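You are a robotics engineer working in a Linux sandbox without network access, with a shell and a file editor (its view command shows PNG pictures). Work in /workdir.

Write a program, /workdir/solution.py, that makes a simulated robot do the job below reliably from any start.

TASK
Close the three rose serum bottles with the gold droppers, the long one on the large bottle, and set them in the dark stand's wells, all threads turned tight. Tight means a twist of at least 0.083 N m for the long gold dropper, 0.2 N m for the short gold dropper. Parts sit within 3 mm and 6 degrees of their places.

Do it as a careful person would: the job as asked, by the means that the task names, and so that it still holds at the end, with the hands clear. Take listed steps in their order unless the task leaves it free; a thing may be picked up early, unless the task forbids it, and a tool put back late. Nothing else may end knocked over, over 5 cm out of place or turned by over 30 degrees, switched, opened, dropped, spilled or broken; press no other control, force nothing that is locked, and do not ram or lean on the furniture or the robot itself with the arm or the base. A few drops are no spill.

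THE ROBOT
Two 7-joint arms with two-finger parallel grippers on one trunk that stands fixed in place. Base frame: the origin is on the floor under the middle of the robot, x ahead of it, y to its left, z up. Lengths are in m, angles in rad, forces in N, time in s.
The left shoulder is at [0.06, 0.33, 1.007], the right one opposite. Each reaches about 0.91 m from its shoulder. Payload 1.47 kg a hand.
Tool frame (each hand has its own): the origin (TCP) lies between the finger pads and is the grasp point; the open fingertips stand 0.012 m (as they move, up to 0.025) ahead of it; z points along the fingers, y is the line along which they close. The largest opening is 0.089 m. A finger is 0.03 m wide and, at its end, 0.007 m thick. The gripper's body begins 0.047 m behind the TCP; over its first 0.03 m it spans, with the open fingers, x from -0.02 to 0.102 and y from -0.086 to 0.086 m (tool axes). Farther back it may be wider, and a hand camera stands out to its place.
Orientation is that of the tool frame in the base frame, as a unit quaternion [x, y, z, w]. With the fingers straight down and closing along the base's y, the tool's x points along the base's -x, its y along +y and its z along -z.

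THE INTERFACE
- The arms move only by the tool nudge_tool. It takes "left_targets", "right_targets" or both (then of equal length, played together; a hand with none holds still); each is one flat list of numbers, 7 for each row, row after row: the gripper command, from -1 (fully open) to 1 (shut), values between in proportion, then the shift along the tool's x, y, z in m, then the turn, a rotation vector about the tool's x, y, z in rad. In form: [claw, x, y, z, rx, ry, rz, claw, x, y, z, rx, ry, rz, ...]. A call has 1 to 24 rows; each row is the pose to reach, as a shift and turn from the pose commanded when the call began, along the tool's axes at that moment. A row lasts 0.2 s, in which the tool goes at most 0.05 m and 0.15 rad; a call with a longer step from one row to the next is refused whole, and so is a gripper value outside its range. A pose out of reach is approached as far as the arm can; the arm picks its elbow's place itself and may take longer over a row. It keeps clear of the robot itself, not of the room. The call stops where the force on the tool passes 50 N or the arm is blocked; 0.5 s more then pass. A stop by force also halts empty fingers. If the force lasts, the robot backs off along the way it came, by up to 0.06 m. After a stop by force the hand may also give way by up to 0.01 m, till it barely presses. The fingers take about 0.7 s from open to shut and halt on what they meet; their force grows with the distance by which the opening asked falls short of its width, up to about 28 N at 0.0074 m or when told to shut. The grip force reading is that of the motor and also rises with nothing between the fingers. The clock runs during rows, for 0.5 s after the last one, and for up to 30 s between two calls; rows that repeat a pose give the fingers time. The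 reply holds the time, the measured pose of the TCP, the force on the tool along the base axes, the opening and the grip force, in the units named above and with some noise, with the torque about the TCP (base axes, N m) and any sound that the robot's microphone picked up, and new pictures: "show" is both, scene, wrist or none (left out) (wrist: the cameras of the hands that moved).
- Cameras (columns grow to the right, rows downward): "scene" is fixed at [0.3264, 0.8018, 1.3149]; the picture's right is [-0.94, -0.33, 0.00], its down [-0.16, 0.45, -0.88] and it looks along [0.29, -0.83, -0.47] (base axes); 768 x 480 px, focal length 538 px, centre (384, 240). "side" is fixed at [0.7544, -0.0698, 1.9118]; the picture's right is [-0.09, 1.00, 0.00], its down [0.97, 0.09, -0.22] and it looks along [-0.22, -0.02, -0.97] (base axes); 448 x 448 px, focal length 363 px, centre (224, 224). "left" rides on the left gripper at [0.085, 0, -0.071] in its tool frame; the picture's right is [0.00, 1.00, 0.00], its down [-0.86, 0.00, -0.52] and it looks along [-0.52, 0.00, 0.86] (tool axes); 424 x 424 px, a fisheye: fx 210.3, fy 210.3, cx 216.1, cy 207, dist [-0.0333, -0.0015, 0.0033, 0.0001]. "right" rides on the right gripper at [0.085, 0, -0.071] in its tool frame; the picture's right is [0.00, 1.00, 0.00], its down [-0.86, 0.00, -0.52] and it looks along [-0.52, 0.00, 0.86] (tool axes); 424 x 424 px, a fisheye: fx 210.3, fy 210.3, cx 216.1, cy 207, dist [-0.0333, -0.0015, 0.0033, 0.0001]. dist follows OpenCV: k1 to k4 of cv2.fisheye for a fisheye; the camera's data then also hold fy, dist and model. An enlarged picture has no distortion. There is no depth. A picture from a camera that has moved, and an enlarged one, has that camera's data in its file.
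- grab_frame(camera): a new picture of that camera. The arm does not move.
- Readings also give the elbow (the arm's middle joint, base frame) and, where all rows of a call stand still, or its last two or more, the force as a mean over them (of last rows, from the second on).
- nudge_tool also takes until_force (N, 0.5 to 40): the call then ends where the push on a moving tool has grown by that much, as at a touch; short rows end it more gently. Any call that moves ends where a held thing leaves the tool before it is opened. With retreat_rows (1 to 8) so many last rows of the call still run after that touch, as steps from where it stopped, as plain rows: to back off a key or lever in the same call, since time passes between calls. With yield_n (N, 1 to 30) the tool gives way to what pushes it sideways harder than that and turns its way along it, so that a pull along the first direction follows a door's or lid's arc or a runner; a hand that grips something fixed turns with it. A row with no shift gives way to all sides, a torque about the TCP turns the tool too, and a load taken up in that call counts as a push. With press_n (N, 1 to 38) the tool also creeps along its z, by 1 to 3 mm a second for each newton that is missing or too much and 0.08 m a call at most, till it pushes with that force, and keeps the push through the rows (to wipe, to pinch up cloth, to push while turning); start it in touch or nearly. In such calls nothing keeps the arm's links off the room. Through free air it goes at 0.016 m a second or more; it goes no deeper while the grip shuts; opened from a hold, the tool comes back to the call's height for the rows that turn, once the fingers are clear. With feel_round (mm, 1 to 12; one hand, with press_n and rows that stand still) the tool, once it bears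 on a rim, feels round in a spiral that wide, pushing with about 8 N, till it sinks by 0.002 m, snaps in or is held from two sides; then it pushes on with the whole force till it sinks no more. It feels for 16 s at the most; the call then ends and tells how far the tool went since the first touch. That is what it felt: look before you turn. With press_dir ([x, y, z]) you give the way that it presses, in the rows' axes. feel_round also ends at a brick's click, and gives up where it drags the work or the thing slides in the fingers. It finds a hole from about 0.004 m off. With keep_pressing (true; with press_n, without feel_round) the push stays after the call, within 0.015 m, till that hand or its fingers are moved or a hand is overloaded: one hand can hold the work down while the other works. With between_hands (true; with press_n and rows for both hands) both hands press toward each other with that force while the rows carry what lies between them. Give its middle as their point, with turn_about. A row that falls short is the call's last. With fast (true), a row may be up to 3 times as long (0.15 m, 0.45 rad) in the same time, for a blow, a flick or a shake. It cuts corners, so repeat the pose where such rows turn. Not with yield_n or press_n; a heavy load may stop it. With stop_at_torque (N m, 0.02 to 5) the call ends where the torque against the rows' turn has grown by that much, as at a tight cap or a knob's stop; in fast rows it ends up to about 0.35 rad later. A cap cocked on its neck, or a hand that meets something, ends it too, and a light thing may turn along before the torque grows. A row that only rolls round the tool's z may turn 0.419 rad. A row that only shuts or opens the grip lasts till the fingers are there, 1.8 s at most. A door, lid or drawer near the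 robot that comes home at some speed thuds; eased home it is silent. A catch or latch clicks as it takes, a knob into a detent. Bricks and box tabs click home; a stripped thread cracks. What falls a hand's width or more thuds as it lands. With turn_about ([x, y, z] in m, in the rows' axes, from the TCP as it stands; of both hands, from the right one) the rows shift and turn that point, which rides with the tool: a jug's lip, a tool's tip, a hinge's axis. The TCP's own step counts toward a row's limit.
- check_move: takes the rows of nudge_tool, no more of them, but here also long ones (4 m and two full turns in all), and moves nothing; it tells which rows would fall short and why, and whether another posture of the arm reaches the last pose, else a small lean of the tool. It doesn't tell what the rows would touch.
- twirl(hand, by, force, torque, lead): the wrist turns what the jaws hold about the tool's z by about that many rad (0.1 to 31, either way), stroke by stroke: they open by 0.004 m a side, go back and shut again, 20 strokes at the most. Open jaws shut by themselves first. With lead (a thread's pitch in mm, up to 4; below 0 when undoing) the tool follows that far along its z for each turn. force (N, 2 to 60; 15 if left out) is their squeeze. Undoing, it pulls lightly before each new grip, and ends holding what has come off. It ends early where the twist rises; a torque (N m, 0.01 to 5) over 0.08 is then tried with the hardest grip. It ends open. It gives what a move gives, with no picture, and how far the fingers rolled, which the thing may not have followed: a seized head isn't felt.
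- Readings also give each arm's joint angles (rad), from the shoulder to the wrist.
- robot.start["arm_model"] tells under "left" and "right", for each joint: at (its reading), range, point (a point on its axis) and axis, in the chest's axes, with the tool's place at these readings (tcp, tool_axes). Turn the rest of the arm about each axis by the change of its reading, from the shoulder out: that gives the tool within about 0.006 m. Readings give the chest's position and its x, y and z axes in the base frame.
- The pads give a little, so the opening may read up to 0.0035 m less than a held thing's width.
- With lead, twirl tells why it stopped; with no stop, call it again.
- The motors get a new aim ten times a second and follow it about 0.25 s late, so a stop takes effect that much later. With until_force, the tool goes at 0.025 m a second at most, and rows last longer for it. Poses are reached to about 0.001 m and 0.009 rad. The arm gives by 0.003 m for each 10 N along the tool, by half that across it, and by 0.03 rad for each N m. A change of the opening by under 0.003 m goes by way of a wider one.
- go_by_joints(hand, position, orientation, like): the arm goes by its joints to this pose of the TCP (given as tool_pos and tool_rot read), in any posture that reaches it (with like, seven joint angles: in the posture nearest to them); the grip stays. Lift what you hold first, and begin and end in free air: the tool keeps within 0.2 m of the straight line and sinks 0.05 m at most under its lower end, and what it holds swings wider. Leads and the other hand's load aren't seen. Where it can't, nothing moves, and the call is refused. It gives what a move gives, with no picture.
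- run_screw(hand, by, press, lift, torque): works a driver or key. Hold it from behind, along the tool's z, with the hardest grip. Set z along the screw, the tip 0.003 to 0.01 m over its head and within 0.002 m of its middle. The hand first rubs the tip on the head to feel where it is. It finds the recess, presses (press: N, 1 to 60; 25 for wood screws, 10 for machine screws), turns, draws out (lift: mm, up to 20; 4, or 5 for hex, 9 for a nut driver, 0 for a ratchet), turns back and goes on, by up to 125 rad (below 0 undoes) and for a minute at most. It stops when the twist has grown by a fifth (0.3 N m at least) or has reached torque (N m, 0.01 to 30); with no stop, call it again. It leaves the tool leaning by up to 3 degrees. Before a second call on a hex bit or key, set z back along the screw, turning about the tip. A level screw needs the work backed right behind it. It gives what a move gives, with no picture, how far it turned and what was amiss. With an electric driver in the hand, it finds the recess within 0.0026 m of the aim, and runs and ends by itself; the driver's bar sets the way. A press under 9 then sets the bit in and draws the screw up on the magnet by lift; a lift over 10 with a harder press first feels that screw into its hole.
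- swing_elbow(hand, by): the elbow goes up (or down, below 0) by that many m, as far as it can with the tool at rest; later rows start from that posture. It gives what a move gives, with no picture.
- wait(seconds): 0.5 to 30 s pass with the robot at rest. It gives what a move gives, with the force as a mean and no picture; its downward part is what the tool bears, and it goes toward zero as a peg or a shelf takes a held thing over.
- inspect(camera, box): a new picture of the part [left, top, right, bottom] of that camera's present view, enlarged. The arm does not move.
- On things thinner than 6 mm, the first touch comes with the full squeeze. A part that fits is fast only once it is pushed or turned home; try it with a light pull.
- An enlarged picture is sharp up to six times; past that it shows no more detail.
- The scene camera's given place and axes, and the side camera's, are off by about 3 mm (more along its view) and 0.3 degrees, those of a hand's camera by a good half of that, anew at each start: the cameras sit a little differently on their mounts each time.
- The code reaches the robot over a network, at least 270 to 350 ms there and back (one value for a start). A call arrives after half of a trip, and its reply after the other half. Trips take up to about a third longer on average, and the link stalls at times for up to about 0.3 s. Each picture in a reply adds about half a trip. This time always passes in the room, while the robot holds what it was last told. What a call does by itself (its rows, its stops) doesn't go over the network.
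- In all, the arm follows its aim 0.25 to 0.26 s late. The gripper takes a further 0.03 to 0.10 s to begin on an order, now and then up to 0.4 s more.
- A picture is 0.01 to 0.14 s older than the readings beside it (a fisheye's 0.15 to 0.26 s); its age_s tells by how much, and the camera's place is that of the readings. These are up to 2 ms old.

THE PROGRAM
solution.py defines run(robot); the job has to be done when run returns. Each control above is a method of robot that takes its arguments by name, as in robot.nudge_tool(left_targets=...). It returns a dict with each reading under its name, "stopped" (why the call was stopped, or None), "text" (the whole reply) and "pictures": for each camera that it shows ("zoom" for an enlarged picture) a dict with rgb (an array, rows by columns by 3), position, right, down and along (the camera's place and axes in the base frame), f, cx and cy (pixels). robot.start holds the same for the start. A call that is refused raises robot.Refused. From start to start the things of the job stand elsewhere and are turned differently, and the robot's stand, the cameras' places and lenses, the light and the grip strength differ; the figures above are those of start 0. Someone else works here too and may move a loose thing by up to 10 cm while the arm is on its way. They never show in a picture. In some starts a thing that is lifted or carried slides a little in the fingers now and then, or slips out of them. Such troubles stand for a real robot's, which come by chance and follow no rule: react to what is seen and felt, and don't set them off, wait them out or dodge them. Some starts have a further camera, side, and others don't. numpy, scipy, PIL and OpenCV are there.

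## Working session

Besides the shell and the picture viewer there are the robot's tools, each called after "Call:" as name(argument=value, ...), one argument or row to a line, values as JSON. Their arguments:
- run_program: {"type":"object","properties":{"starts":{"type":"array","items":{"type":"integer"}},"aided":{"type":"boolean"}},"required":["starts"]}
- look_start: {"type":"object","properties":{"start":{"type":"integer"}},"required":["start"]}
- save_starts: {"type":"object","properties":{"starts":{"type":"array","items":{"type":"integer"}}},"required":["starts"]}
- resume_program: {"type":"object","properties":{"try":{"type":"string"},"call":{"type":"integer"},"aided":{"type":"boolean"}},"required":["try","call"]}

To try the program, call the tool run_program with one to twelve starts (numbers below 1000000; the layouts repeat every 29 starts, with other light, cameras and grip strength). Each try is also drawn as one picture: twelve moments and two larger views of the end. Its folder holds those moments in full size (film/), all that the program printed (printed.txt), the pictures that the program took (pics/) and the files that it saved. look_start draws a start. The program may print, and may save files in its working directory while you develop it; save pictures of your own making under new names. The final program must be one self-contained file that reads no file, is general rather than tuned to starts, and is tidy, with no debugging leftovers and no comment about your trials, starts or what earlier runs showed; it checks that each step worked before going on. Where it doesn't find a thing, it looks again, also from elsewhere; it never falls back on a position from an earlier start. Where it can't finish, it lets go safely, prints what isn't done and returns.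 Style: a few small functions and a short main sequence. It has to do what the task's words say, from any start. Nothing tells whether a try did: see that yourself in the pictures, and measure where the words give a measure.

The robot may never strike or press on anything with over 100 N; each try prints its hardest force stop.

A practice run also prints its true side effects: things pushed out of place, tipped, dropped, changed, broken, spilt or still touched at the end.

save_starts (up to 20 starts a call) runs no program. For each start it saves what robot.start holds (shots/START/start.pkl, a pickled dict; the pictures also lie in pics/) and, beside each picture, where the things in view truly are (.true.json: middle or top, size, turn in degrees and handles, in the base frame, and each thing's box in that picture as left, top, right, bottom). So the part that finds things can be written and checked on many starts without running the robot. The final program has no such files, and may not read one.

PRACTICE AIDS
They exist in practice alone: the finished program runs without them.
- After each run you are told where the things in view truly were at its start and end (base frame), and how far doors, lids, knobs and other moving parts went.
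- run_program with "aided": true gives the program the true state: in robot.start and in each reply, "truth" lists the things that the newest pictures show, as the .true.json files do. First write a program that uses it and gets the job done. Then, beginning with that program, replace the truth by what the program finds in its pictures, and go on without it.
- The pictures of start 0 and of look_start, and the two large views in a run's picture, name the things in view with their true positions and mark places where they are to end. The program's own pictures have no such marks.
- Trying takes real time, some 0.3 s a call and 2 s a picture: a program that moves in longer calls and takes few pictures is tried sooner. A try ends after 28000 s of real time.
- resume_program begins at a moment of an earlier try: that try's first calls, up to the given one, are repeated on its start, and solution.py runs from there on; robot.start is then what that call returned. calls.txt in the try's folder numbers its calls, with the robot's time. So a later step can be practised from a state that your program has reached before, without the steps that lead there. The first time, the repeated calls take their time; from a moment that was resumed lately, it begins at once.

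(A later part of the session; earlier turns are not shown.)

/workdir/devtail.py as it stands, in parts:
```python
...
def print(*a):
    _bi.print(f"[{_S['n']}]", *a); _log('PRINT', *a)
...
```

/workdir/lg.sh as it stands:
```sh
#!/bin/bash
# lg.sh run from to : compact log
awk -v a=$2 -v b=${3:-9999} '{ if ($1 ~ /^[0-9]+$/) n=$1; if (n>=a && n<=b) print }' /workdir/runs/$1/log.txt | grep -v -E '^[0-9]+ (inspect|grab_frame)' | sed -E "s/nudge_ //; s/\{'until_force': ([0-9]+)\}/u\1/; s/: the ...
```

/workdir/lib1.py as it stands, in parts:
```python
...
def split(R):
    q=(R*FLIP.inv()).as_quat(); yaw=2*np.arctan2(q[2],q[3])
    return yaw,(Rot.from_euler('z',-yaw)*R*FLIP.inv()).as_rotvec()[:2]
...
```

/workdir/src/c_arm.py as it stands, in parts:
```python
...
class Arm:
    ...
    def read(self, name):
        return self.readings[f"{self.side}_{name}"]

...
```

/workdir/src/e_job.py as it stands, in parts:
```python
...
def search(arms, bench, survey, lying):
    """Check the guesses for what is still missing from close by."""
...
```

Call:
run_program(
  starts=[8,23,7,11,15,19,2,0,5,21,9,28],
  aided=true,
)

```text
start 8: the program ran to its end; ended at 1257 s after 482 calls; force stops 0; side effects: rose large broken; spilled 70 ml or g; something was spilt; picture: runs/010_start8/film.png
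truly, at the start (base frame, m): dark wooden stand middle [0.609, 0.169, 0.773], turned 111.0 degrees; large rose serum bottle middle [0.563, 0.323, 0.819], turned 100.0 degrees; small rose serum bottle middle [0.618, -0.063, 0.792], turned 79.0 degrees; small rose serum bottle middle [0.785, 0.222, 0.776], turned -83.0 degrees; long gold dropper middle [0.693, -0.104, 0.831], turned -90.0 degrees; short gold dropper middle [0.692, -0.056, 0.857], turned -90.0 degrees; short gold dropper middle [0.693, -0.152, 0.857], turned -90.0 degrees; dropper teat middle [0.693, -0.154, 0.896], slid to -0.0 (shut 0.0, open 0.002); dropper teat middle [0.693, -0.15, 0.896], slid to -0.0 (shut 0.0, open 0.002); dropper teat middle [0.693, -0.106, 0.898], slid to -0.0 (shut 0.0, open 0.002); dropper teat middle [0.693, -0.102, 0.898], slid to -0.0 (shut 0.0, open 0.002); dropper teat middle [0.692, -0.058, 0.896], slid to -0.0 (shut 0.0, open 0.002); dropper teat middle [0.692, -0.054, 0.896], slid to -0.0 (shut 0.0, open 0.002)
truly, at the end (base frame, m): dark wooden stand middle [0.609, 0.169, 0.773], turned 111.0 degrees; large rose serum bottle middle [8.209, -20.6, -59.962], turned 101.0 degrees; small rose serum bottle middle [0.605, 0.179, 0.799], turned 64.0 degrees; small rose serum bottle middle [0.785, 0.222, 0.776], turned -83.0 degrees; long gold dropper middle [0.693, -0.104, 0.831], turned -90.0 degrees; short gold dropper middle [0.693, -0.056, 0.857], turned -90.0 degrees; short gold dropper middle [0.605, 0.179, 0.804], turned 76.0 degrees
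truly, parts that move: dropper teat slides from 0 (shut) to 2 (open) mm: -0 at the start, -0 to -0 on the way, -0 at the end; kitchen scale tare button slides from 0 (shut) to 2 (open) mm: -0 at the start, -0 to -0 on the way, -0 at the end
[228] Trouble: the large bottle did not go home
[364] Trouble: some of the work is left
[481] Trouble: some of the work is left
[482] Not done: a small bottle was not found; a large bottle was not found

start 23: the program ran to its end; ended at 1311 s after 486 calls; force stops 0; side effects: none; picture: runs/010_start23/film.png
truly, at the start (base frame, m): dark wooden stand middle [0.571, 0.121, 0.773], turned 144.0 degrees; large rose serum bottle middle [0.546, 0.327, 0.819], turned 33.0 degrees; small rose serum bottle middle [0.694, 0.283, 0.779], turned 127.0 degrees; small rose serum bottle middle [0.641, 0.342, 0.792], turned -15.0 degrees; long gold dropper middle [0.607, -0.127, 0.831], turned -89.0 degrees; short gold dropper middle [0.606, -0.079, 0.857], turned -89.0 degrees; short gold dropper middle [0.607, -0.175, 0.857], turned -89.0 degrees; dropper teat middle [0.607, -0.173, 0.896], slid to -0.0 (shut 0.0, open 0.002); dropper teat middle [0.607, -0.125, 0.898], slid to -0.0 (shut 0.0, open 0.002); dropper teat middle [0.606, -0.081, 0.896], slid to -0.0 (shut 0.0, open 0.002); dropper teat middle [0.606, -0.077, 0.896], slid to -0.0 (shut 0.0, open 0.002); pipette holder middle [0.607, -0.127, 0.815], turned -89.0 degrees; cream work board middle [0.57, 0.072, 0.759], turned -89.0 degrees; empty spare bottle middle [0.734, 0.271, 0.79], turned -50.0 degrees; empty spare bottle middle [0.735, 0.312, 0.79], turned -90.0 degrees; dropper teat middle [0.7, 0.376, 0.766], slid to -0.0 (shut 0.0,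 open 0.002)
truly, at the end (base frame, m): dark wooden stand middle [0.572, 0.121, 0.773], turned 144.0 degrees; large rose serum bottle middle [0.608, 0.095, 0.826], turned 3.0 degrees; small rose serum bottle middle [0.525, 0.155, 0.799], turned 163.0 degrees; small rose serum bottle middle [0.561, 0.129, 0.799], turned -30.0 degrees; long gold dropper middle [0.608, 0.095, 0.833], turned 123.0 degrees; short gold dropper middle [0.525, 0.155, 0.804], turned 101.0 degrees; short gold dropper middle [0.561, 0.129, 0.804], turned 91.0 degrees
truly, parts that move: dropper teat slides from 0 (shut) to 2 (open) mm: -0 at the start, -0 to -0 on the way, -0 at the end; kitchen scale tare button slides from 0 (shut) to 2 (open) mm: -0 at the start, -0 to -0 on the way, -0 at the end; stir knob turns from 0 (shut) to 180 (open) degrees: 0 at the start, 0 to 0 on the way, 0 at the end; heat knob turns from 0 (shut) to 180 (open) degrees: 0 at the start, 0 to 0 on the way, 0 at the end; UV box start button slides from 0 (shut) to 3 (open) mm: -0 at the start, -0 to -0 on the way, -0 at the end
[390] Trouble: the stand is not where it was
[437] Trouble: the stand is not where it was
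[485] Trouble: the stand is not where it was
[486] Not done: a small bottle is not in its well; a large bottle is not in its well; a small bottle is not in its well

start 7: the program ran to its end; ended at 1466 s after 523 calls; force stops 0; side effects: none; picture: runs/010_start7/film.png
truly, at the start (base frame, m): dark wooden stand middle [0.551, -0.076, 0.773], turned 90.0 degrees; large rose serum bottle middle [0.696, 0.322, 0.819], turned 125.0 degrees; small rose serum bottle middle [0.67, 0.105, 0.792], turned 161.0 degrees; small rose serum bottle middle [0.512, 0.347, 0.792], turned 166.0 degrees; long gold dropper middle [0.642, -0.063, 0.831], turned -89.0 degrees; short gold dropper middle [0.641, -0.015, 0.857], turned -89.0 degrees; short gold dropper middle [0.643, -0.111, 0.857], turned -89.0 degrees; dropper teat middle [0.641, -0.017, 0.896], slid to -0.0 (shut 0.0, open 0.002); dropper teat middle [0.642, -0.065, 0.898], slid to -0.0 (shut 0.0, open 0.002); dropper teat middle [0.643, -0.113, 0.896], slid to -0.0 (shut 0.0, open 0.002); cream work board middle [0.604, 0.137, 0.759], turned -89.0 degrees; pipette holder middle [0.642, -0.063, 0.815], turned -89.0 degrees
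truly, at the end (base frame, m): dark wooden stand middle [0.552, -0.076, 0.773], turned 90.0 degrees; large rose serum bottle middle [0.534, 0.083, 0.819], turned 95.0 degrees; small rose serum bottle middle [0.552, -0.018, 0.799], turned 147.0 degrees; small rose serum bottle middle [0.552, -0.065, 0.799], turned 137.0 degrees; long gold dropper middle [0.534, 0.083, 0.826], turned 110.0 degrees; short gold dropper middle [0.552, -0.018, 0.804], turned 47.0 degrees; short gold dropper middle [0.552, -0.065, 0.804], turned 67.0 degrees
truly, parts that move: dropper teat slides from 0 (shut) to 2 (open) mm: -0 at the start, -0 to -0 on the way, -0 at the end; kitchen scale tare button slides from 0 (shut) to 2 (open) mm: -0 at the start, -0 to -0 on the way, -0 at the end
[403] Trouble: the right hand missed the large bottle
[460] Trouble: the right hand missed the large bottle
[520] Trouble: the right hand missed the large bottle
[523] Not done: a large bottle is not in its well

start 11: the program ran to its end; ended at 1062 s after 413 calls; force stops 0; side effects: none; picture: runs/010_start11/film.png
truly, at the start (base frame, m): dark wooden stand middle [0.471, -0.128, 0.773], turned 90.0 degrees; large rose serum bottle middle [0.476, 0.015, 0.819], turned 122.0 degrees; small rose serum bottle middle [0.546, 0.137, 0.792], turned -159.0 degrees; small rose serum bottle middle [0.488, 0.079, 0.792], turned 75.0 degrees; long gold dropper middle [0.56, -0.253, 0.831], turned -90.0 degrees; short gold dropper middle [0.56, -0.205, 0.857], turned -90.0 degrees; short gold dropper middle [0.56, -0.301, 0.857], turned -90.0 degrees; dropper teat middle [0.56, -0.251, 0.898], slid to -0.0 (shut 0.0, open 0.002); dropper teat middle [0.56, -0.299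, 0.896], slid to -0.0 (shut 0.0, open 0.002); dropper teat middle [0.56, -0.203, 0.896], slid to -0.0 (shut 0.0, open 0.002); pipette holder middle [0.56, -0.253, 0.815], turned -90.0 degrees; cream work board middle [0.525, -0.053, 0.759], turned -90.0 degrees; empty spare bottle middle [0.684, 0.171, 0.79], turned -50.0 degrees; small funnel middle [0.69, 0.005, 0.78], turned -90.0 degrees; empty spare bottle middle [0.684, 0.212, 0.79], turned -90.0 degrees
truly, at the end (base frame, m): dark wooden stand middle [0.471, -0.128, 0.773], turned 90.0 degrees; large rose serum bottle middle [0.458, 0.017, 0.819], turned 105.0 degrees; small rose serum bottle middle [0.546, 0.137, 0.792], turned -159.0 degrees; small rose serum bottle middle [0.447, 0.116, 0.792], turned 120.0 degrees; long gold dropper middle [0.458, 0.017, 0.826], turned 78.0 degrees; short gold dropper middle [0.56, -0.205, 0.857], turned -90.0 degrees; short gold dropper middle [0.447, 0.116, 0.797], turned 75.0 degrees; dropper teat middle [0.56, -0.207, 0.896], slid to -0.0 (shut 0.0, open 0.002); dropper teat middle [0.56, -0.203, 0.896], slid to -0.0 (shut 0.0, open 0.002); dropper teat middle [0.715, 0.386, 0.885], slid to -0.0 (shut 0.0, open 0.002); pipette holder middle [0.56, -0.253, 0.815], turned -90.0 degrees; labelled stock bottle's dropper middle [0.715, 0.388, 0.818], turned -95.0 degrees
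truly, parts that move: dropper teat slides from 0 (shut) to 2 (open) mm: -0 at the start, -0 to -0 on the way, -0 at the end; kitchen scale tare button slides from 0 (shut) to 2 (open) mm: -0 at the start, -0 to -0 on the way, -0 at the end; heat knob turns from 0 (shut) to 180 (open) degrees: 0 at the start, 0 to 0 on the way, 0 at the end
[181] Trouble: the right hand missed the long dropper
[272] Trouble: the right hand missed the long dropper
[409] Trouble: the left hand missed the large bottle
[413] Not done: a small bottle is not closed tight; a large bottle is not in its well; a small bottle is not in its well; a small bottle is not in its well

start 15: the program ran to its end; ended at 1280 s after 476 calls; force stops 0; side effects: none; picture: runs/010_start15/film.png
truly, at the start (base frame, m): dark wooden stand middle [0.668, -0.028, 0.773], turned -5.0 degrees; large rose serum bottle middle [0.679, 0.064, 0.819], turned -163.0 degrees; small rose serum bottle middle [0.622, 0.207, 0.792], turned -23.0 degrees; small rose serum bottle middle [0.781, 0.178, 0.784], turned 180.0 degrees; long gold dropper middle [0.7, -0.25, 0.831], turned -90.0 degrees; short gold dropper middle [0.7, -0.202, 0.857], turned -90.0 degrees; short gold dropper middle [0.7, -0.298, 0.857], turned -90.0 degrees
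truly, at the end (base frame, m): dark wooden stand middle [0.668, -0.028, 0.773], turned -5.0 degrees; large rose serum bottle middle [0.625, -0.025, 0.826], turned -163.0 degrees; small rose serum bottle middle [0.679, -0.028, 0.799], turned -34.0 degrees; small rose serum bottle middle [0.724, -0.033, 0.799], turned 104.0 degrees; long gold dropper middle [0.625, -0.025, 0.833], turned 124.0 degrees; short gold dropper middle [0.724, -0.033, 0.804], turned 21.0 degrees; short gold dropper middle [0.679, -0.028, 0.804], turned 66.0 degrees
truly, parts that move: dropper teat slides from 0 (shut) to 2 (open) mm: -0 at the start, -0 to -0 on the way, -0 at the end; kitchen scale tare button slides from 0 (shut) to 2 (open) mm: -0 at the start, -0 to -0 on the way, -0 at the end
[382] Trouble: the stand is not where it was
[428] Trouble: the stand is not where it was
[475] Trouble: the stand is not where it was
[476] Not done: a small bottle is not in its well; a large bottle is not in its well; a small bottle is not in its well

start 19: the program ran to its end; ended at 1371 s after 511 calls; force stops 0; side effects: none; picture: runs/010_start19/film.png
truly, at the start (base frame, m): dark wooden stand middle [0.645, -0.317, 0.765], turned 6.0 degrees; large rose serum bottle middle [0.601, 0.329, 0.819], turned 141.0 degrees; small rose serum bottle middle [0.516, 0.095, 0.792], turned 49.0 degrees; small rose serum bottle middle [0.584, -0.024, 0.792], turned 123.0 degrees; long gold dropper middle [0.651, -0.157, 0.831], turned -89.0 degrees; short gold dropper middle [0.65, -0.109, 0.857], turned -89.0 degrees; short gold dropper middle [0.652, -0.205, 0.857], turned -89.0 degrees; dropper teat middle [0.65, -0.111, 0.896], slid to -0.0 (shut 0.0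, open 0.002); dropper teat middle [0.651, -0.159, 0.898], slid to -0.0 (shut 0.0, open 0.002); dropper teat middle [0.652, -0.207, 0.896], slid to -0.0 (shut 0.0, open 0.002); cream work board middle [0.613, 0.043, 0.759], turned -89.0 degrees; pipette holder middle [0.651, -0.157, 0.815], turned -89.0 degrees
truly, at the end (base frame, m): dark wooden stand middle [0.646, -0.317, 0.765], turned 6.0 degrees; large rose serum bottle middle [0.6, -0.321, 0.818], turned 66.0 degrees; small rose serum bottle middle [0.658, -0.315, 0.791], turned 0.0 degrees; small rose serum bottle middle [0.704, -0.31, 0.791], turned -164.0 degrees; long gold dropper middle [0.6, -0.321, 0.825], turned 78.0 degrees; short gold dropper middle [0.704, -0.31, 0.796], turned 137.0 degrees; short gold dropper middle [0.658, -0.315, 0.796], turned 24.0 degrees; dropper teat middle [0.6, -0.323, 0.892], slid to -0.0 (shut 0.0, open 0.002); dropper teat middle [0.601, -0.319, 0.892], slid to -0.0 (shut 0.0, open 0.002); dropper teat middle [0.656, -0.316, 0.835], slid to -0.0 (shut 0.0, open 0.002); dropper teat middle [0.66, -0.314, 0.835], slid to -0.0 (shut 0.0, open 0.002)
truly, parts that move: dropper teat slides from 0 (shut) to 2 (open) mm: -0 at the start, -0 to -0 on the way, -0 at the end; kitchen scale tare button slides from 0 (shut) to 2 (open) mm: -0 at the start, -0 to -0 on the way, -0 at the end; stir knob turns from 0 (shut) to 180 (open) degrees: 0 at the start, 0 to 0 on the way, 0 at the end
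[417] Trouble: the stand is not where it was
[464] Trouble: the stand is not where it was
[510] Trouble: the stand is not where it was
[511] Not done: a large bottle is not in its well; a small bottle is not in its well; a small bottle is not in its well

start 2: the program ran to its end; ended at 1379 s after 522 calls; force stops 0; side effects: none; picture: runs/010_start2/film.png
truly, at the start (base frame, m): dark wooden stand middle [0.662, -0.075, 0.773], turned -179.0 degrees; large rose serum bottle middle [0.753, 0.175, 0.819], turned -80.0 degrees; small rose serum bottle middle [0.686, 0.18, 0.792], turned 12.0 degrees; small rose serum bottle middle [0.608, 0.07, 0.792], turned -29.0 degrees; long gold dropper middle [0.71, -0.235, 0.831], turned -90.0 degrees; short gold dropper middle [0.71, -0.187, 0.857], turned -90.0 degrees; short gold dropper middle [0.709, -0.283, 0.857], turned -90.0 degrees; dropper teat middle [0.709, -0.281, 0.896], slid to -0.0 (shut 0.0, open 0.002); dropper teat middle [0.71, -0.233, 0.898], slid to -0.0 (shut 0.0, open 0.002); dropper teat middle [0.71, -0.185, 0.896], slid to -0.0 (shut 0.0, open 0.002); pipette holder middle [0.71, -0.235, 0.815], turned -90.0 degrees
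truly, at the end (base frame, m): dark wooden stand middle [0.662, -0.075, 0.773], turned -179.0 degrees; large rose serum bottle middle [0.707, -0.074, 0.826], turned -110.0 degrees; small rose serum bottle middle [0.606, -0.076, 0.799], turned -13.0 degrees; small rose serum bottle middle [0.65, -0.074, 0.799], turned -29.0 degrees; long gold dropper middle [0.707, -0.074, 0.833], turned 47.0 degrees; short gold dropper middle [0.606, -0.076, 0.804], turned 119.0 degrees; short gold dropper middle [0.65, -0.074, 0.804], turned 59.0 degrees
truly, parts that move: dropper teat slides from 0 (shut) to 2 (open) mm: -0 at the start, -0 to -0 on the way, -0 at the end; kitchen scale tare button slides from 0 (shut) to 2 (open) mm: -0 at the start, -0 to -0 on the way, -0 at the end
[400] Trouble: the right hand missed the large bottle
[475] Trouble: the stand is not where it was
[521] Trouble: the stand is not where it was
[522] Not done: a large bottle is not in its well; a small bottle is not in its well; a small bottle is not in its well

start 0: the program ran to its end; ended at 1400 s after 505 calls; force stops 0; side effects: none; picture: runs/010_start0/film.png
truly, at the start (base frame, m): dark wooden stand middle [0.682, 0.311, 0.773], turned -95.0 degrees; large rose serum bottle middle [0.581, 0.007, 0.819], turned -16.0 degrees; small rose serum bottle middle [0.594, 0.199, 0.792], turned 134.0 degrees; small rose serum bottle middle [0.546, 0.225, 0.784], turned 81.0 degrees; long gold dropper middle [0.71, -0.167, 0.831], turned -91.0 degrees; short gold dropper middle [0.711, -0.119, 0.857], turned -91.0 degrees; short gold dropper middle [0.709, -0.215, 0.857], turned -91.0 degrees
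truly, at the end (base frame, m): dark wooden stand middle [0.683, 0.31, 0.773], turned -93.0 degrees; large rose serum bottle middle [0.685, 0.356, 0.826], turned 15.0 degrees; small rose serum bottle middle [0.68, 0.252, 0.799], turned 88.0 degrees; small rose serum bottle middle [0.682, 0.298, 0.799], turned 98.0 degrees; long gold dropper middle [0.685, 0.356, 0.833], turned 139.0 degrees; short gold dropper middle [0.68, 0.252, 0.804], turned 46.0 degrees; short gold dropper middle [0.682, 0.298, 0.804], turned 109.0 degrees; dropper teat middle [0.684, 0.357, 0.9], slid to -0.0 (shut 0.0, open 0.002)
truly, parts that move: dropper teat slides from 0 (shut) to 2 (open) mm: -0 at the start, -0 to -0 on the way, -0 at the end; kitchen scale tare button slides from 0 (shut) to 2 (open) mm: -0 at the start, -0 to -0 on the way, -0 at the end; heat knob turns from 0 (shut) to 180 (open) degrees: 0 at the start, 0 to 0 on the way, 0 at the end; stir knob turns from 0 (shut) to 180 (open) degrees: 0 at the start, 0 to 0 on the way, 0 at the end
[385] Trouble: the stand is not where it was
[432] Trouble: the stand is not where it was
[501] Trouble: the left hand did not get through: stopped in row 9 (left hand): the force on the tool changed by as much as was asked; the commanded pose now lies on the row's line, as far along as the tool got
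[505] Not done: a large bottle is not in its well; a small bottle is not in its well; a small bottle is not in its well

start 5: the program ran to its end; ended at 1390 s after 512 calls; force stops 0; side effects: none; picture: runs/010_start5/film.png
truly, at the start (base frame, m): dark wooden stand middle [0.628, -0.08, 0.773], turned 98.0 degrees; large rose serum bottle middle [0.593, 0.143, 0.819], turned -56.0 degrees; small rose serum bottle middle [0.54, -0.096, 0.792], turned -68.0 degrees; small rose serum bottle middle [0.676, 0.235, 0.784], turned -17.0 degrees; long gold dropper middle [0.634, -0.286, 0.831], turned -91.0 degrees; short gold dropper middle [0.635, -0.238, 0.857], turned -91.0 degrees; short gold dropper middle [0.633, -0.334, 0.857], turned -91.0 degrees; dropper teat middle [0.634, -0.284, 0.898], slid to -0.0 (shut 0.0, open 0.002); dropper teat middle [0.635, -0.236, 0.896], slid to -0.0 (shut 0.0, open 0.002); dropper teat middle [0.634, -0.332, 0.896], slid to -0.0 (shut 0.0, open 0.002); pipette holder middle [0.634, -0.286, 0.815], turned -91.0 degrees; cream work board middle [0.602, -0.085, 0.759], turned -91.0 degrees
truly, at the end (base frame, m): dark wooden stand middle [0.629, -0.079, 0.773], turned 98.0 degrees; large rose serum bottle middle [0.636, -0.123, 0.826], turned -88.0 degrees; small rose serum bottle middle [0.621, -0.022, 0.799], turned -89.0 degrees; small rose serum bottle middle [0.628, -0.066, 0.799], turned -62.0 degrees; long gold dropper middle [0.636, -0.123, 0.833], turned 106.0 degrees; short gold dropper middle [0.621, -0.022, 0.804], turned 39.0 degrees; short gold dropper middle [0.628, -0.066, 0.804], turned 46.0 degrees
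truly, parts that move: dropper teat slides from 0 (shut) to 2 (open) mm: -0 at the start, -0 to -0 on the way, -0 at the end; kitchen scale tare button slides from 0 (shut) to 2 (open) mm: -0 at the start, -0 to -0 on the way, -0 at the end; stir knob turns from 0 (shut) to 180 (open) degrees: 0 at the start, 0 to 0 on the way, 0 at the end; heat knob turns from 0 (shut) to 180 (open) degrees: 0 at the start, 0 to 0 on the way, 0 at the end
[360] Trouble: the right hand missed the large bottle
[465] Trouble: the stand is not where it was
[511] Trouble: the stand is not where it was
[512] Not done: a large bottle is not in its well; a small bottle is not in its well; a small bottle is not in its well

start 21: the program ran to its end; ended at 1204 s after 442 calls; force stops 0; side effects: none; picture: runs/010_start21/film.png
truly, at the start (base frame, m): dark wooden stand middle [0.592, -0.22, 0.773], turned -83.0 degrees; large rose serum bottle middle [0.738, 0.064, 0.819], turned 51.0 degrees; small rose serum bottle middle [0.578, 0.198, 0.792], turned 20.0 degrees; small rose serum bottle middle [0.575, -0.028, 0.792], turned 33.0 degrees; long gold dropper middle [0.71, -0.261, 0.831], turned -90.0 degrees; short gold dropper middle [0.71, -0.213, 0.857], turned -90.0 degrees; short gold dropper middle [0.71, -0.309, 0.857], turned -90.0 degrees; dropper teat middle [0.71, -0.263, 0.898], slid to -0.0 (shut 0.0, open 0.002); dropper teat middle [0.71, -0.26, 0.898], slid to -0.0 (shut 0.0, open 0.002); dropper teat middle [0.71, -0.308, 0.896], slid to -0.0 (shut 0.0, open 0.002); dropper teat middle [0.71, -0.311, 0.896], slid to -0.0 (shut 0.0, open 0.002); dropper teat middle [0.71, -0.215, 0.896], slid to -0.0 (shut 0.0, open 0.002); dropper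 teat middle [0.71, -0.212, 0.896], slid to -0.0 (shut 0.0, open 0.002)
truly, at the end (base frame, m): dark wooden stand middle [0.592, -0.22, 0.773], turned -83.0 degrees; large rose serum bottle middle [0.604, 0.007, 0.819], turned 36.0 degrees; small rose serum bottle middle [0.673, 0.017, 0.792], turned 21.0 degrees; small rose serum bottle middle [0.674, -0.042, 0.792], turned 18.0 degrees; long gold dropper middle [0.71, -0.262, 0.831], turned -90.0 degrees; short gold dropper middle [0.674, -0.042, 0.797], turned 49.0 degrees; short gold dropper middle [0.673, 0.017, 0.797], turned -76.0 degrees
truly, parts that move: dropper teat slides from 0 (shut) to 2 (open) mm: -0 at the start, -0 to -0 on the way, -0 at the end; kitchen scale tare button slides from 0 (shut) to 2 (open) mm: -0 at the start, -0 to -0 on the way, -0 at the end
[293] Trouble: the right hand missed the long dropper
[364] Trouble: the right hand missed the long dropper
[434] Trouble: the right hand missed the long dropper
[442] Not done: a large bottle is not closed tight; a large bottle is not in its well; a small bottle is not in its well; a small bottle is not in its well

start 9: the program ran to its end; ended at 1388 s after 488 calls; force stops 0; side effects: none; picture: runs/010_start9/film.png
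truly, at the start (base frame, m): dark wooden stand middle [0.695, 0.055, 0.773], turned -171.0 degrees; large rose serum bottle middle [0.754, 0.193, 0.819], turned 115.0 degrees; small rose serum bottle middle [0.587, -0.059, 0.792], turned 142.0 degrees; small rose serum bottle middle [0.772, 0.249, 0.792], turned -169.0 degrees; long gold dropper middle [0.691, -0.177, 0.831], turned -93.0 degrees; short gold dropper middle [0.693, -0.129, 0.857], turned -93.0 degrees; short gold dropper middle [0.688, -0.225, 0.857], turned -93.0 degrees; dropper teat middle [0.691, -0.175, 0.898], slid to -0.0 (shut 0.0, open 0.002); dropper teat middle [0.688, -0.223, 0.896], slid to -0.0 (shut 0.0, open 0.002); dropper teat middle [0.693, -0.127, 0.896], slid to -0.0 (shut 0.0, open 0.002)
truly, at the end (base frame, m): dark wooden stand middle [0.64, -0.017, 0.773], turned -151.0 degrees; large rose serum bottle middle [0.679, 0.006, 0.826], turned 104.0 degrees; small rose serum bottle middle [0.592, -0.044, 0.799], turned -149.0 degrees; small rose serum bottle middle [0.63, -0.022, 0.799], turned -132.0 degrees; long gold dropper middle [0.679, 0.006, 0.833], turned 106.0 degrees; short gold dropper middle [0.592, -0.044, 0.804], turned 133.0 degrees; short gold dropper middle [0.63, -0.022, 0.804], turned -87.0 degrees
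truly, parts that move: dropper teat slides from 0 (shut) to 2 (open) mm: -0 at the start, -0 to -0 on the way, -0 at the end; kitchen scale tare button slides from 0 (shut) to 2 (open) mm: -0 at the start, -0 to -0 on the way, -0 at the end
[300] Trouble: the left hand did not get through: out of reach
[375] Trouble: the left hand did not get through: stopped in row 3 (left hand): the force on the tool changed by as much as was asked; the commanded pose now lies on the row's line, as far along as the tool got
[487] Trouble: the stand is not where it was
[488] Not done:

start 28: the program ran to its end; ended at 1460 s after 523 calls; force stops 0; side effects: none; picture: runs/010_start28/film.png
truly, at the start (base frame, m): dark wooden stand middle [0.585, 0.185, 0.773], turned -90.0 degrees; large rose serum bottle middle [0.511, 0.24, 0.819], turned -179.0 degrees; small rose serum bottle middle [0.567, 0.355, 0.792], turned -21.0 degrees; small rose serum bottle middle [0.45, 0.285, 0.792], turned -35.0 degrees; long gold dropper middle [0.571, -0.01, 0.831], turned -90.0 degrees; short gold dropper middle [0.571, 0.038, 0.857], turned -90.0 degrees; short gold dropper middle [0.572, -0.058, 0.857], turned -90.0 degrees; dropper teat middle [0.572, -0.06, 0.896], slid to -0.0 (shut 0.0, open 0.002); dropper teat middle [0.572, -0.056, 0.896], slid to -0.0 (shut 0.0, open 0.002); dropper teat middle [0.571, -0.012, 0.898], slid to -0.0 (shut 0.0, open 0.002); dropper teat middle [0.571, 0.036, 0.896], slid to -0.0 (shut 0.0, open 0.002); pipette holder middle [0.571, -0.01, 0.815], turned -90.0 degrees; cream work board middle [0.535, 0.19, 0.759], turned -90.0 degrees
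truly, at the end (base frame, m): dark wooden stand middle [0.587, 0.185, 0.773], turned -90.0 degrees; large rose serum bottle middle [0.586, 0.229, 0.826], turned -179.0 degrees; small rose serum bottle middle [0.588, 0.173, 0.799], turned -58.0 degrees; small rose serum bottle middle [0.587, 0.128, 0.799], turned -97.0 degrees; long gold dropper middle [0.586, 0.229, 0.833], turned 140.0 degrees; short gold dropper middle [0.588, 0.173, 0.804], turned 88.0 degrees; short gold dropper middle [0.587, 0.128, 0.804], turned 45.0 degrees; dropper teat middle [0.715, 0.536, 0.885], slid to -0.0 (shut 0.0, open 0.002); dropper teat middle [0.584, 0.231, 0.9], slid to -0.0 (shut 0.0, open 0.002); dropper teat middle [0.588, 0.228, 0.9], slid to -0.0 (shut 0.0, open 0.002); labelled stock bottle's dropper middle [0.715, 0.538, 0.818], turned -95.0 degrees; dropper teat middle [0.65, 0.464, 0.766], slid to -0.0 (shut 0.0, open 0.002); dropper teat middle [0.65, 0.426, 0.766], slid to -0.0 (shut 0.0, open 0.002); spare dropper middle [0.688, 0.468, 0.765], turned -87.0 degrees
truly, parts that move: dropper teat slides from 0 (shut) to 2 (open) mm: -0 at the start, -0 to -0 on the way, -0 at the end; stir knob turns from 0 (shut) to 180 (open) degrees: 0 at the start, 0 to 0 on the way, 0 at the end; kitchen scale tare button slides from 0 (shut) to 2 (open) mm: -0 at the start, -0 to -0 on the way, -0 at the end; UV box lid turns from 0 (shut) to 100 (open) degrees: -0 at the start, -0 to -0 on the way, -0 at the end; UV box start button slides from 0 (shut) to 3 (open) mm: -0 at the start, -0 to -0 on the way, -0 at the end; heat knob turns from 0 (shut) to 180 (open) degrees: 0 at the start, 0 to 0 on the way, 0 at the end
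[259] Trouble: the right hand missed the long dropper
[475] Trouble: the stand is not where it was
[522] Trouble: the stand is not where it was
[523] Not done: a small bottle is not in its well; a large bottle is not in its well; a small bottle is not in its well
```

```bash
cd /workdir && sort -k3 -n /tmp/mem.txt | tail -1; for s in 7 11 2 5 21 28; do echo "== $s"; grep -B2 -m1 '!!' runs/010_start$s/log.txt | cut -c1-150; done; echo; ./lg.sh 010_start8 205 232
```

```text
Mem:            3987        2415        1337          13         458        1572
== 7
402 t=1140.5 nudge_ r 2  p [0.5343, 0.0818, 0.8921] F [-0.1, -0.7, -0.2] T [-0.02, 0.0, -0.05] w 0.0355 q [0.4, 0.7, 0.5, 1.4, -0.3, 1.1, 0.1] ez 1.21
403 t=1141.8 nudge_ r 1  p [0.5342, 0.082, 0.8923] F [-0.4, -0.4, 0.7] T [-0.02, -0.01, -0.01] w 0.0241 q [0.4, 0.7, 0.5, 1.4, -0.3, 1.1, 0.1] ez 1.21
!! transfer the right hand missed the large bottle
== 11
180 t=469.9 nudge_ r 2  p [0.5601, -0.252, 0.8987] F [-0.5, -0.1, -1.3] T [0.03, -0.02, -0.03] w 0.0356 q [0.1, 0.2, 0.0, 2.0, -0.0, 0.9, -0.9] ez 1.2
181 t=471.3 nudge_ r 1  p [0.5601, -0.2521, 0.8987] F [-0.8, 0.1, -0.1] T [-0.01, -0.01, 0.01] w 0.0242 q [0.1, 0.2, 0.0, 2.0, -0.0, 0.9, -0.9] ez 1.2
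!! transfer the right hand missed the long dropper
== 2
399 t=1082.7 nudge_ r 2  p [0.6025, -0.1753, 0.8935] F [0.0, -0.5, -0.4] T [-0.02, 0.01, 0.01] w 0.035 q [-0.6, 0.4, 0.9, 2.0, -0.5, 0.8, 0.3] ez 1.26
400 t=1083.9 nudge_ r 1  p [0.6024, -0.1751, 0.8935] F [0.0, 0.8, -0.5] T [0.02, 0.03, -0.03] w 0.0242 q [-0.5, 0.4, 0.9, 1.9, -0.5, 0.8, 0.3] ez 1.26
!! transfer the right hand missed the large bottle
== 5
359 t=1043.6 nudge_ r 16 {'until_force': 5} p [0.5321, -0.0082, 0.8925] F [-0.3, -0.9, -0.4] T [0.0, 0.01, -0.01] w 0.0351 q [-0.0, 0.5, 0.8, 1.7, -0.
360 t=1044.8 nudge_ r 1  p [0.5321, -0.0082, 0.8928] F [0.3, 0.1, -0.5] T [-0.01, 0.0, -0.02] w 0.0241 q [-0.0, 0.5, 0.8, 1.7, -0.4, 1.1, 0.3] ez 1.24
!! transfer the right hand missed the large bottle
== 21
292 t=805.5 nudge_ r 2  p [0.7112, -0.2617, 0.8986] F [0.3, 0.4, 0.3] T [-0.02, -0.04, 0.02] w 0.0358 q [-0.0, 0.7, 0.2, 1.2, -0.1, 1.2, 0.2] ez 1.192
293 t=806.9 nudge_ r 1  p [0.711, -0.2618, 0.8988] F [0.1, -0.2, -0.2] T [-0.01, 0.0, -0.02] w 0.0241 q [-0.0, 0.7, 0.2, 1.2, -0.1, 1.2, 0.2] ez 1.192
!! transfer the right hand missed the long dropper
== 28
258 t=747.2 nudge_ r 2  p [0.5723, -0.01, 0.8989] F [0.2, -0.6, -0.4] T [0.03, 0.02, 0.01] w 0.0352 q [0.1, 0.6, 0.6, 1.5, -0.4, 1.1, 0.3] ez 1.224 
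259 t=748.5 nudge_ r 1  p [0.5722, -0.01, 0.8989] F [-0.4, -0.8, 0.4] T [0.04, 0.0, 0.05] w 0.0242 q [0.1, 0.6, 0.6, 1.5, -0.4, 1.1, 0.3] ez 1.2244 
!! transfer the right hand missed the long dropper

206 t=559.4 l 15  p [0.5625,0.3239,0.9549] F [-0.8,0.0,0.6] w 0.0441 q [-0.0,0.1,0.0,1.9,-0.0,1.1,0.0] ez 1.2903 
   FIT LARGE [0.5627 0.3227 0.7631] moved [-0.2  0.2 -1.2] tilt 0.0 sc [0.44 0.48] err [-0.3 -0.3  0.1] true [0.563,0.323,0.819] tilt 0 yaw 100.0 d207_038
208 t=563.6 l 2  p [0.563,0.3225,0.9553] F [0.0,0.2,0.5] w 0.0307 q [-0.0,0.1,0.0,1.9,-0.0,1.1,0.0] ez 1.2898 
209 t=568.0 l 18 u5 p [0.5631,0.3236,0.8862] F [0.2,0.1,-0.4] w 0.0307 q [-0.0,0.2,0.0,2.0,-0.0,0.9,0.0] ez 1.2837 
210 t=569.2 l 2  p [0.5627,0.3225,0.8864] F [-0.6,-0.3,1.1] w 0.0307 q [-0.0,0.2,0.0,2.0,-0.0,0.9,0.0] ez 1.2838 
211 t=570.4 l 1  p [0.5627,0.3226,0.8864] F [-0.5,-0.6,0.7] w 0.0155 q [-0.0,0.2,0.0,2.0,-0.0,0.9,0.0] ez 1.2838 
>> carry large bottle@[0.5627 0.3227 0.7631] ->[ 0.586  -0.074   0.8863] cpu 73
212 t=576.0 l 24 u5 p [0.5619,0.3223,0.9827] F [-0.2,0.1,-2.3] w 0.0155 q [-0.0,0.1,0.0,1.9,-0.0,1.2,0.0] ez 1.2942 
213 t=577.0 l 1 u5 p [0.5621,0.3221,0.9828] F [-0.4,0.3,-1.8] w 0.0155 q [-0.0,0.1,0.0,1.9,-0.0,1.2,0.0] ez 1.2942 
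214 t=582.0 l 21  p [0.5864,-0.0745,0.9848] F [0.1,-0.2,-1.3] w 0.0155 q [0.5,0.8,0.3,0.9,-0.2,1.5,-0.0] ez 1.1811 
   FIT LARGE [ 0.5832 -0.0709  0.8591] moved [-3.9  3.9 -2.5] tilt 1.4 sc [0.35] err [-3.   2.1 -1.9] true [0.587,-0.074,0.917] tilt 0 yaw 58.0 d215_039
216 t=588.2 l 24 u5 p [0.5852,-0.0734,0.8903] F [0.4,0.0,-0.3] w 0.0155 q [0.5,0.8,0.3,1.2,-0.2,1.2,-0.0] ez 1.182 
217 t=589.5 l 2  p [0.5858,-0.0736,0.8904] F [-1.4,0.4,-0.7] w 0.0155 q [0.5,0.8,0.3,1.2,-0.2,1.2,-0.0] ez 1.1818 
218 t=590.6 l 2  p [0.5863,-0.0738,0.8905] F [-1.2,0.7,0.9] w 0.0155 q [0.5,0.8,0.3,1.2,-0.2,1.2,-0.0] ez 1.1802 
219 t=591.8 l 2  p [0.5874,-0.0746,0.8904] F [-0.4,1.1,-0.1] w 0.0155 q [0.5,0.8,0.3,1.1,-0.2,1.2,-0.0] ez 1.1793 
220 t=593.4 l 12 u3 p [0.5879,-0.0756,0.8904] F [0.6,0.6,0.1] w 0.0155 q [0.5,0.8,0.3,1.1,-0.2,1.2,-0.0] ez 1.1778 ["stopped in row 4 (left hand)
!! carry the large bottle did not go home
>> carry large bottle@[0.5627 0.3227 0.7631] ->[0.5627 0.3226 0.8864] cpu 73
221 t=599.0 l 24 u5 p [0.5878,-0.0749,0.9821] F [0.1,-0.1,-1.0] w 0.0155 q [0.5,0.8,0.3,0.9,-0.2,1.5,-0.0] ez 1.1794 
222 t=604.0 l 21  p [0.5624,0.3214,0.9831] F [-0.4,0.1,-1.4] w 0.0155 q [-0.0,0.1,0.0,1.9,-0.0,1.2,0.0] ez 1.2936 
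   FIT LARGE [0.556  0.3214 0.8525] moved [-6.2  0.  -7.4] tilt 2.6 sc [0.34] err [-2.5  0.4 -1.6] true [0.561,0.321,0.91] tilt 1 yaw 105.0 d223_040
224 t=610.2 l 24 u5 p [0.5627,0.3241,0.8927] F [-1.7,0.0,2.8] w 0.0155 q [-0.0,0.2,0.0,2.0,-0.0,0.9,0.0] ez 1.2818 
225 t=611.5 l 2  p [0.5634,0.323,0.8929] F [-2.3,1.6,7.5] w 0.0155 q [-0.0,0.2,0.0,2.0,-0.0,0.9,0.0] ez 1.285 
226 t=612.7 l 2  p [0.5637,0.322,0.8928] F [-1.2,1.3,9.6] w 0.0155 q [-0.0,0.2,0.0,2.0,-0.0,0.9,0.0] ez 1.285 
227 t=613.9 l 2  p [0.5629,0.3213,0.8927] F [-0.3,2.2,12.3] w 0.0155 q [-0.0,0.2,0.0,2.0,-0.0,0.9,0.0] ez 1.2846 
228 t=615.2 l 12 u3 p [0.5629,0.3209,0.8929] F [0.9,1.3,0.2] w 0.0155 q [0.0,0.2,0.0,2.0,-0.0,0.9,0.0] ez 1.2878 ["stopped in row 3 (left hand)
!! carry the large bottle did not go home
!! transfer the large bottle did not go home
PRINT Trouble: the large bottle did not go home
>> let_go cpu 73
229 t=616.5 l 1  p [0.5614,0.3197,0.8928] F [-0.1,-0.5,0.1] w 0.0351 q [-0.0,0.2,0.0,2.0,-0.0,0.9,0.0] ez 1.2878 
230 t=618.0 l 4  p [0.5616,0.3202,0.9553] F [-0.1,-0.7,-0.2] w 0.0351 q [-0.0,0.1,0.0,1.9,-0.0,1.1,0.0] ez 1.2945 ['heard: crash']
231 t=621.0 l 11  p [0.3585,0.5205,1.0816] F [0.2,-0.2,0.5] w 0.0351 q [-0.3,-0.4,-0.2,2.1,-0.1,1.4,0.1] ez 1.2954 
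>> look_round cpu 73
232 t=623.9 l 10  p [0.6015,0.3997,1.0488] F [-0.4,0.4,0.4] w 0.0887 q [-0.1,0.2,-0.1,1.5,0.0,1.4,-0.0] ez 1.2803 
```

```bash
cd /workdir && cat > widths.py <<'EOF'
import re,glob,sys,collections
W=collections.defaultdict(list)
for f in glob.glob(f'runs/{sys.argv[1]}_start*/log.txt'):
    L=open(f).read().split('\n'); cur=None
    for i,l in enumerate(L):
        if l.startswith('>> transfer'): cur=l.split('@')[0][12:]
        if l.startswith('>> carry') or l.startswith('!! transfer') and 'missed' in l:
            m=re.search(r' w ([\d.]+)',L[i-1])
            if m: W[cur].append(round(float(m.group(1))*1000,1))
for k,v in W.items(): print(k,sorted(v))
EOF
python widths.py 010
```

```text
small bottle [15.4, 15.4, 15.8, 15.8, 15.8, 15.8, 15.8, 15.9, 15.9, 15.9, 15.9, 16.0, 16.0, 16.0, 16.0, 16.1, 16.1, 20.7, 20.8, 20.8, 20.8, 21.0, 21.0, 21.1, 21.1, 21.1, 21.2, 21.2, 21.2, 21.2, 21.2, 21.2, 21.2, 21.2, 21.2, 21.2, 21.2, 21.2, 21.2, 21.3, 21.3, 21.3, 21.4, 21.4, 21.4, 21.4, 21.6, 21.6, 24.5]
short dropper [20.7, 20.9, 20.9, 20.9, 21.0, 21.1, 21.1, 21.1, 21.1, 21.1, 21.1, 21.2, 21.2, 21.2, 21.3, 21.3, 21.3, 21.3, 21.4, 21.4, 21.5, 21.5]
large bottle [15.4, 15.4, 15.5, 15.7, 15.7, 15.7, 15.8, 15.8, 15.8, 15.9, 15.9, 15.9, 16.0, 23.6, 23.7, 23.7, 23.8, 23.8, 23.9, 23.9, 23.9, 24.0, 24.0, 24.1, 24.1, 24.1, 24.2]
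long dropper [23.4, 23.5, 23.6, 23.6, 23.8, 23.8, 23.9, 23.9, 23.9, 23.9, 24.0, 24.1, 24.1, 24.2, 24.2, 24.3]
```

```bash
cd /workdir && ls runs/010_start8/film; grep -E '^(21[3-9]|22[0-9]|230)' runs/010_start8/calls.txt | cut -c1-260 | tail -12; grep -E '^(215|223|233) ' runs/010_start8/log.txt | cut -c1-300; python dv.py 4 330 010_start8:207 010_start8:215! 010_start8:223!
```

```text
00_0s.png
01_39s.png
02_72s.png
03_144s.png
04_203s.png
05_268s.png
06_381s.png
07_473s.png
08_697s.png
09_978s.png
10_1093s.png
11_1257s.png
219 591.8 s nudge_tool
220 593.4 s nudge_tool
221 599.0 s nudge_tool
222 604.0 s nudge_tool
223 604.3 s inspect
224 610.2 s nudge_tool
225 611.5 s nudge_tool
226 612.7 s nudge_tool
227 613.9 s nudge_tool
228 615.2 s nudge_tool
229 616.5 s nudge_tool
230 618.0 s nudge_tool
215 inspect left T [('dark wo', [0.609, 0.169, 0.773], 0), ('large r', [0.587, -0.074, 0.917], 0), ('small r', [0.576, 0.005, 0.792], 0), ('small r', [0.785, 0.222, 0.776], 67), ('long go', [0.693, -0.104, 0.831], 0), ('short g', [0.693, -0.056, 0.857], 0), ('short g', [0.576, 0.005, 0.797], 0), ('p
223 inspect left T [('dark wo', [0.609, 0.169, 0.773], 0), ('large r', [0.561, 0.321, 0.91], 1), ('small r', [0.576, 0.005, 0.792], 0), ('small r', [0.785, 0.222, 0.776], 67), ('long go', [0.693, -0.104, 0.831], 0), ('short g', [0.693, -0.056, 0.857], 0), ('short g', [0.576, 0.005, 0.797], 0)]
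233 grab_frame left T [('dark wo', [0.609, 0.169, 0.773], 0), ('large r', [8.209, -20.6, -59.962], 48), ('small r', [0.576, 0.005, 0.792], 0), ('small r', [0.785, 0.222, 0.776], 67), ('long go', [0.693, -0.104, 0.831], 0), ('short g', [0.693, -0.056, 0.857], 0), ('short g', [0.576, 0.005, 0.797], 0)
```

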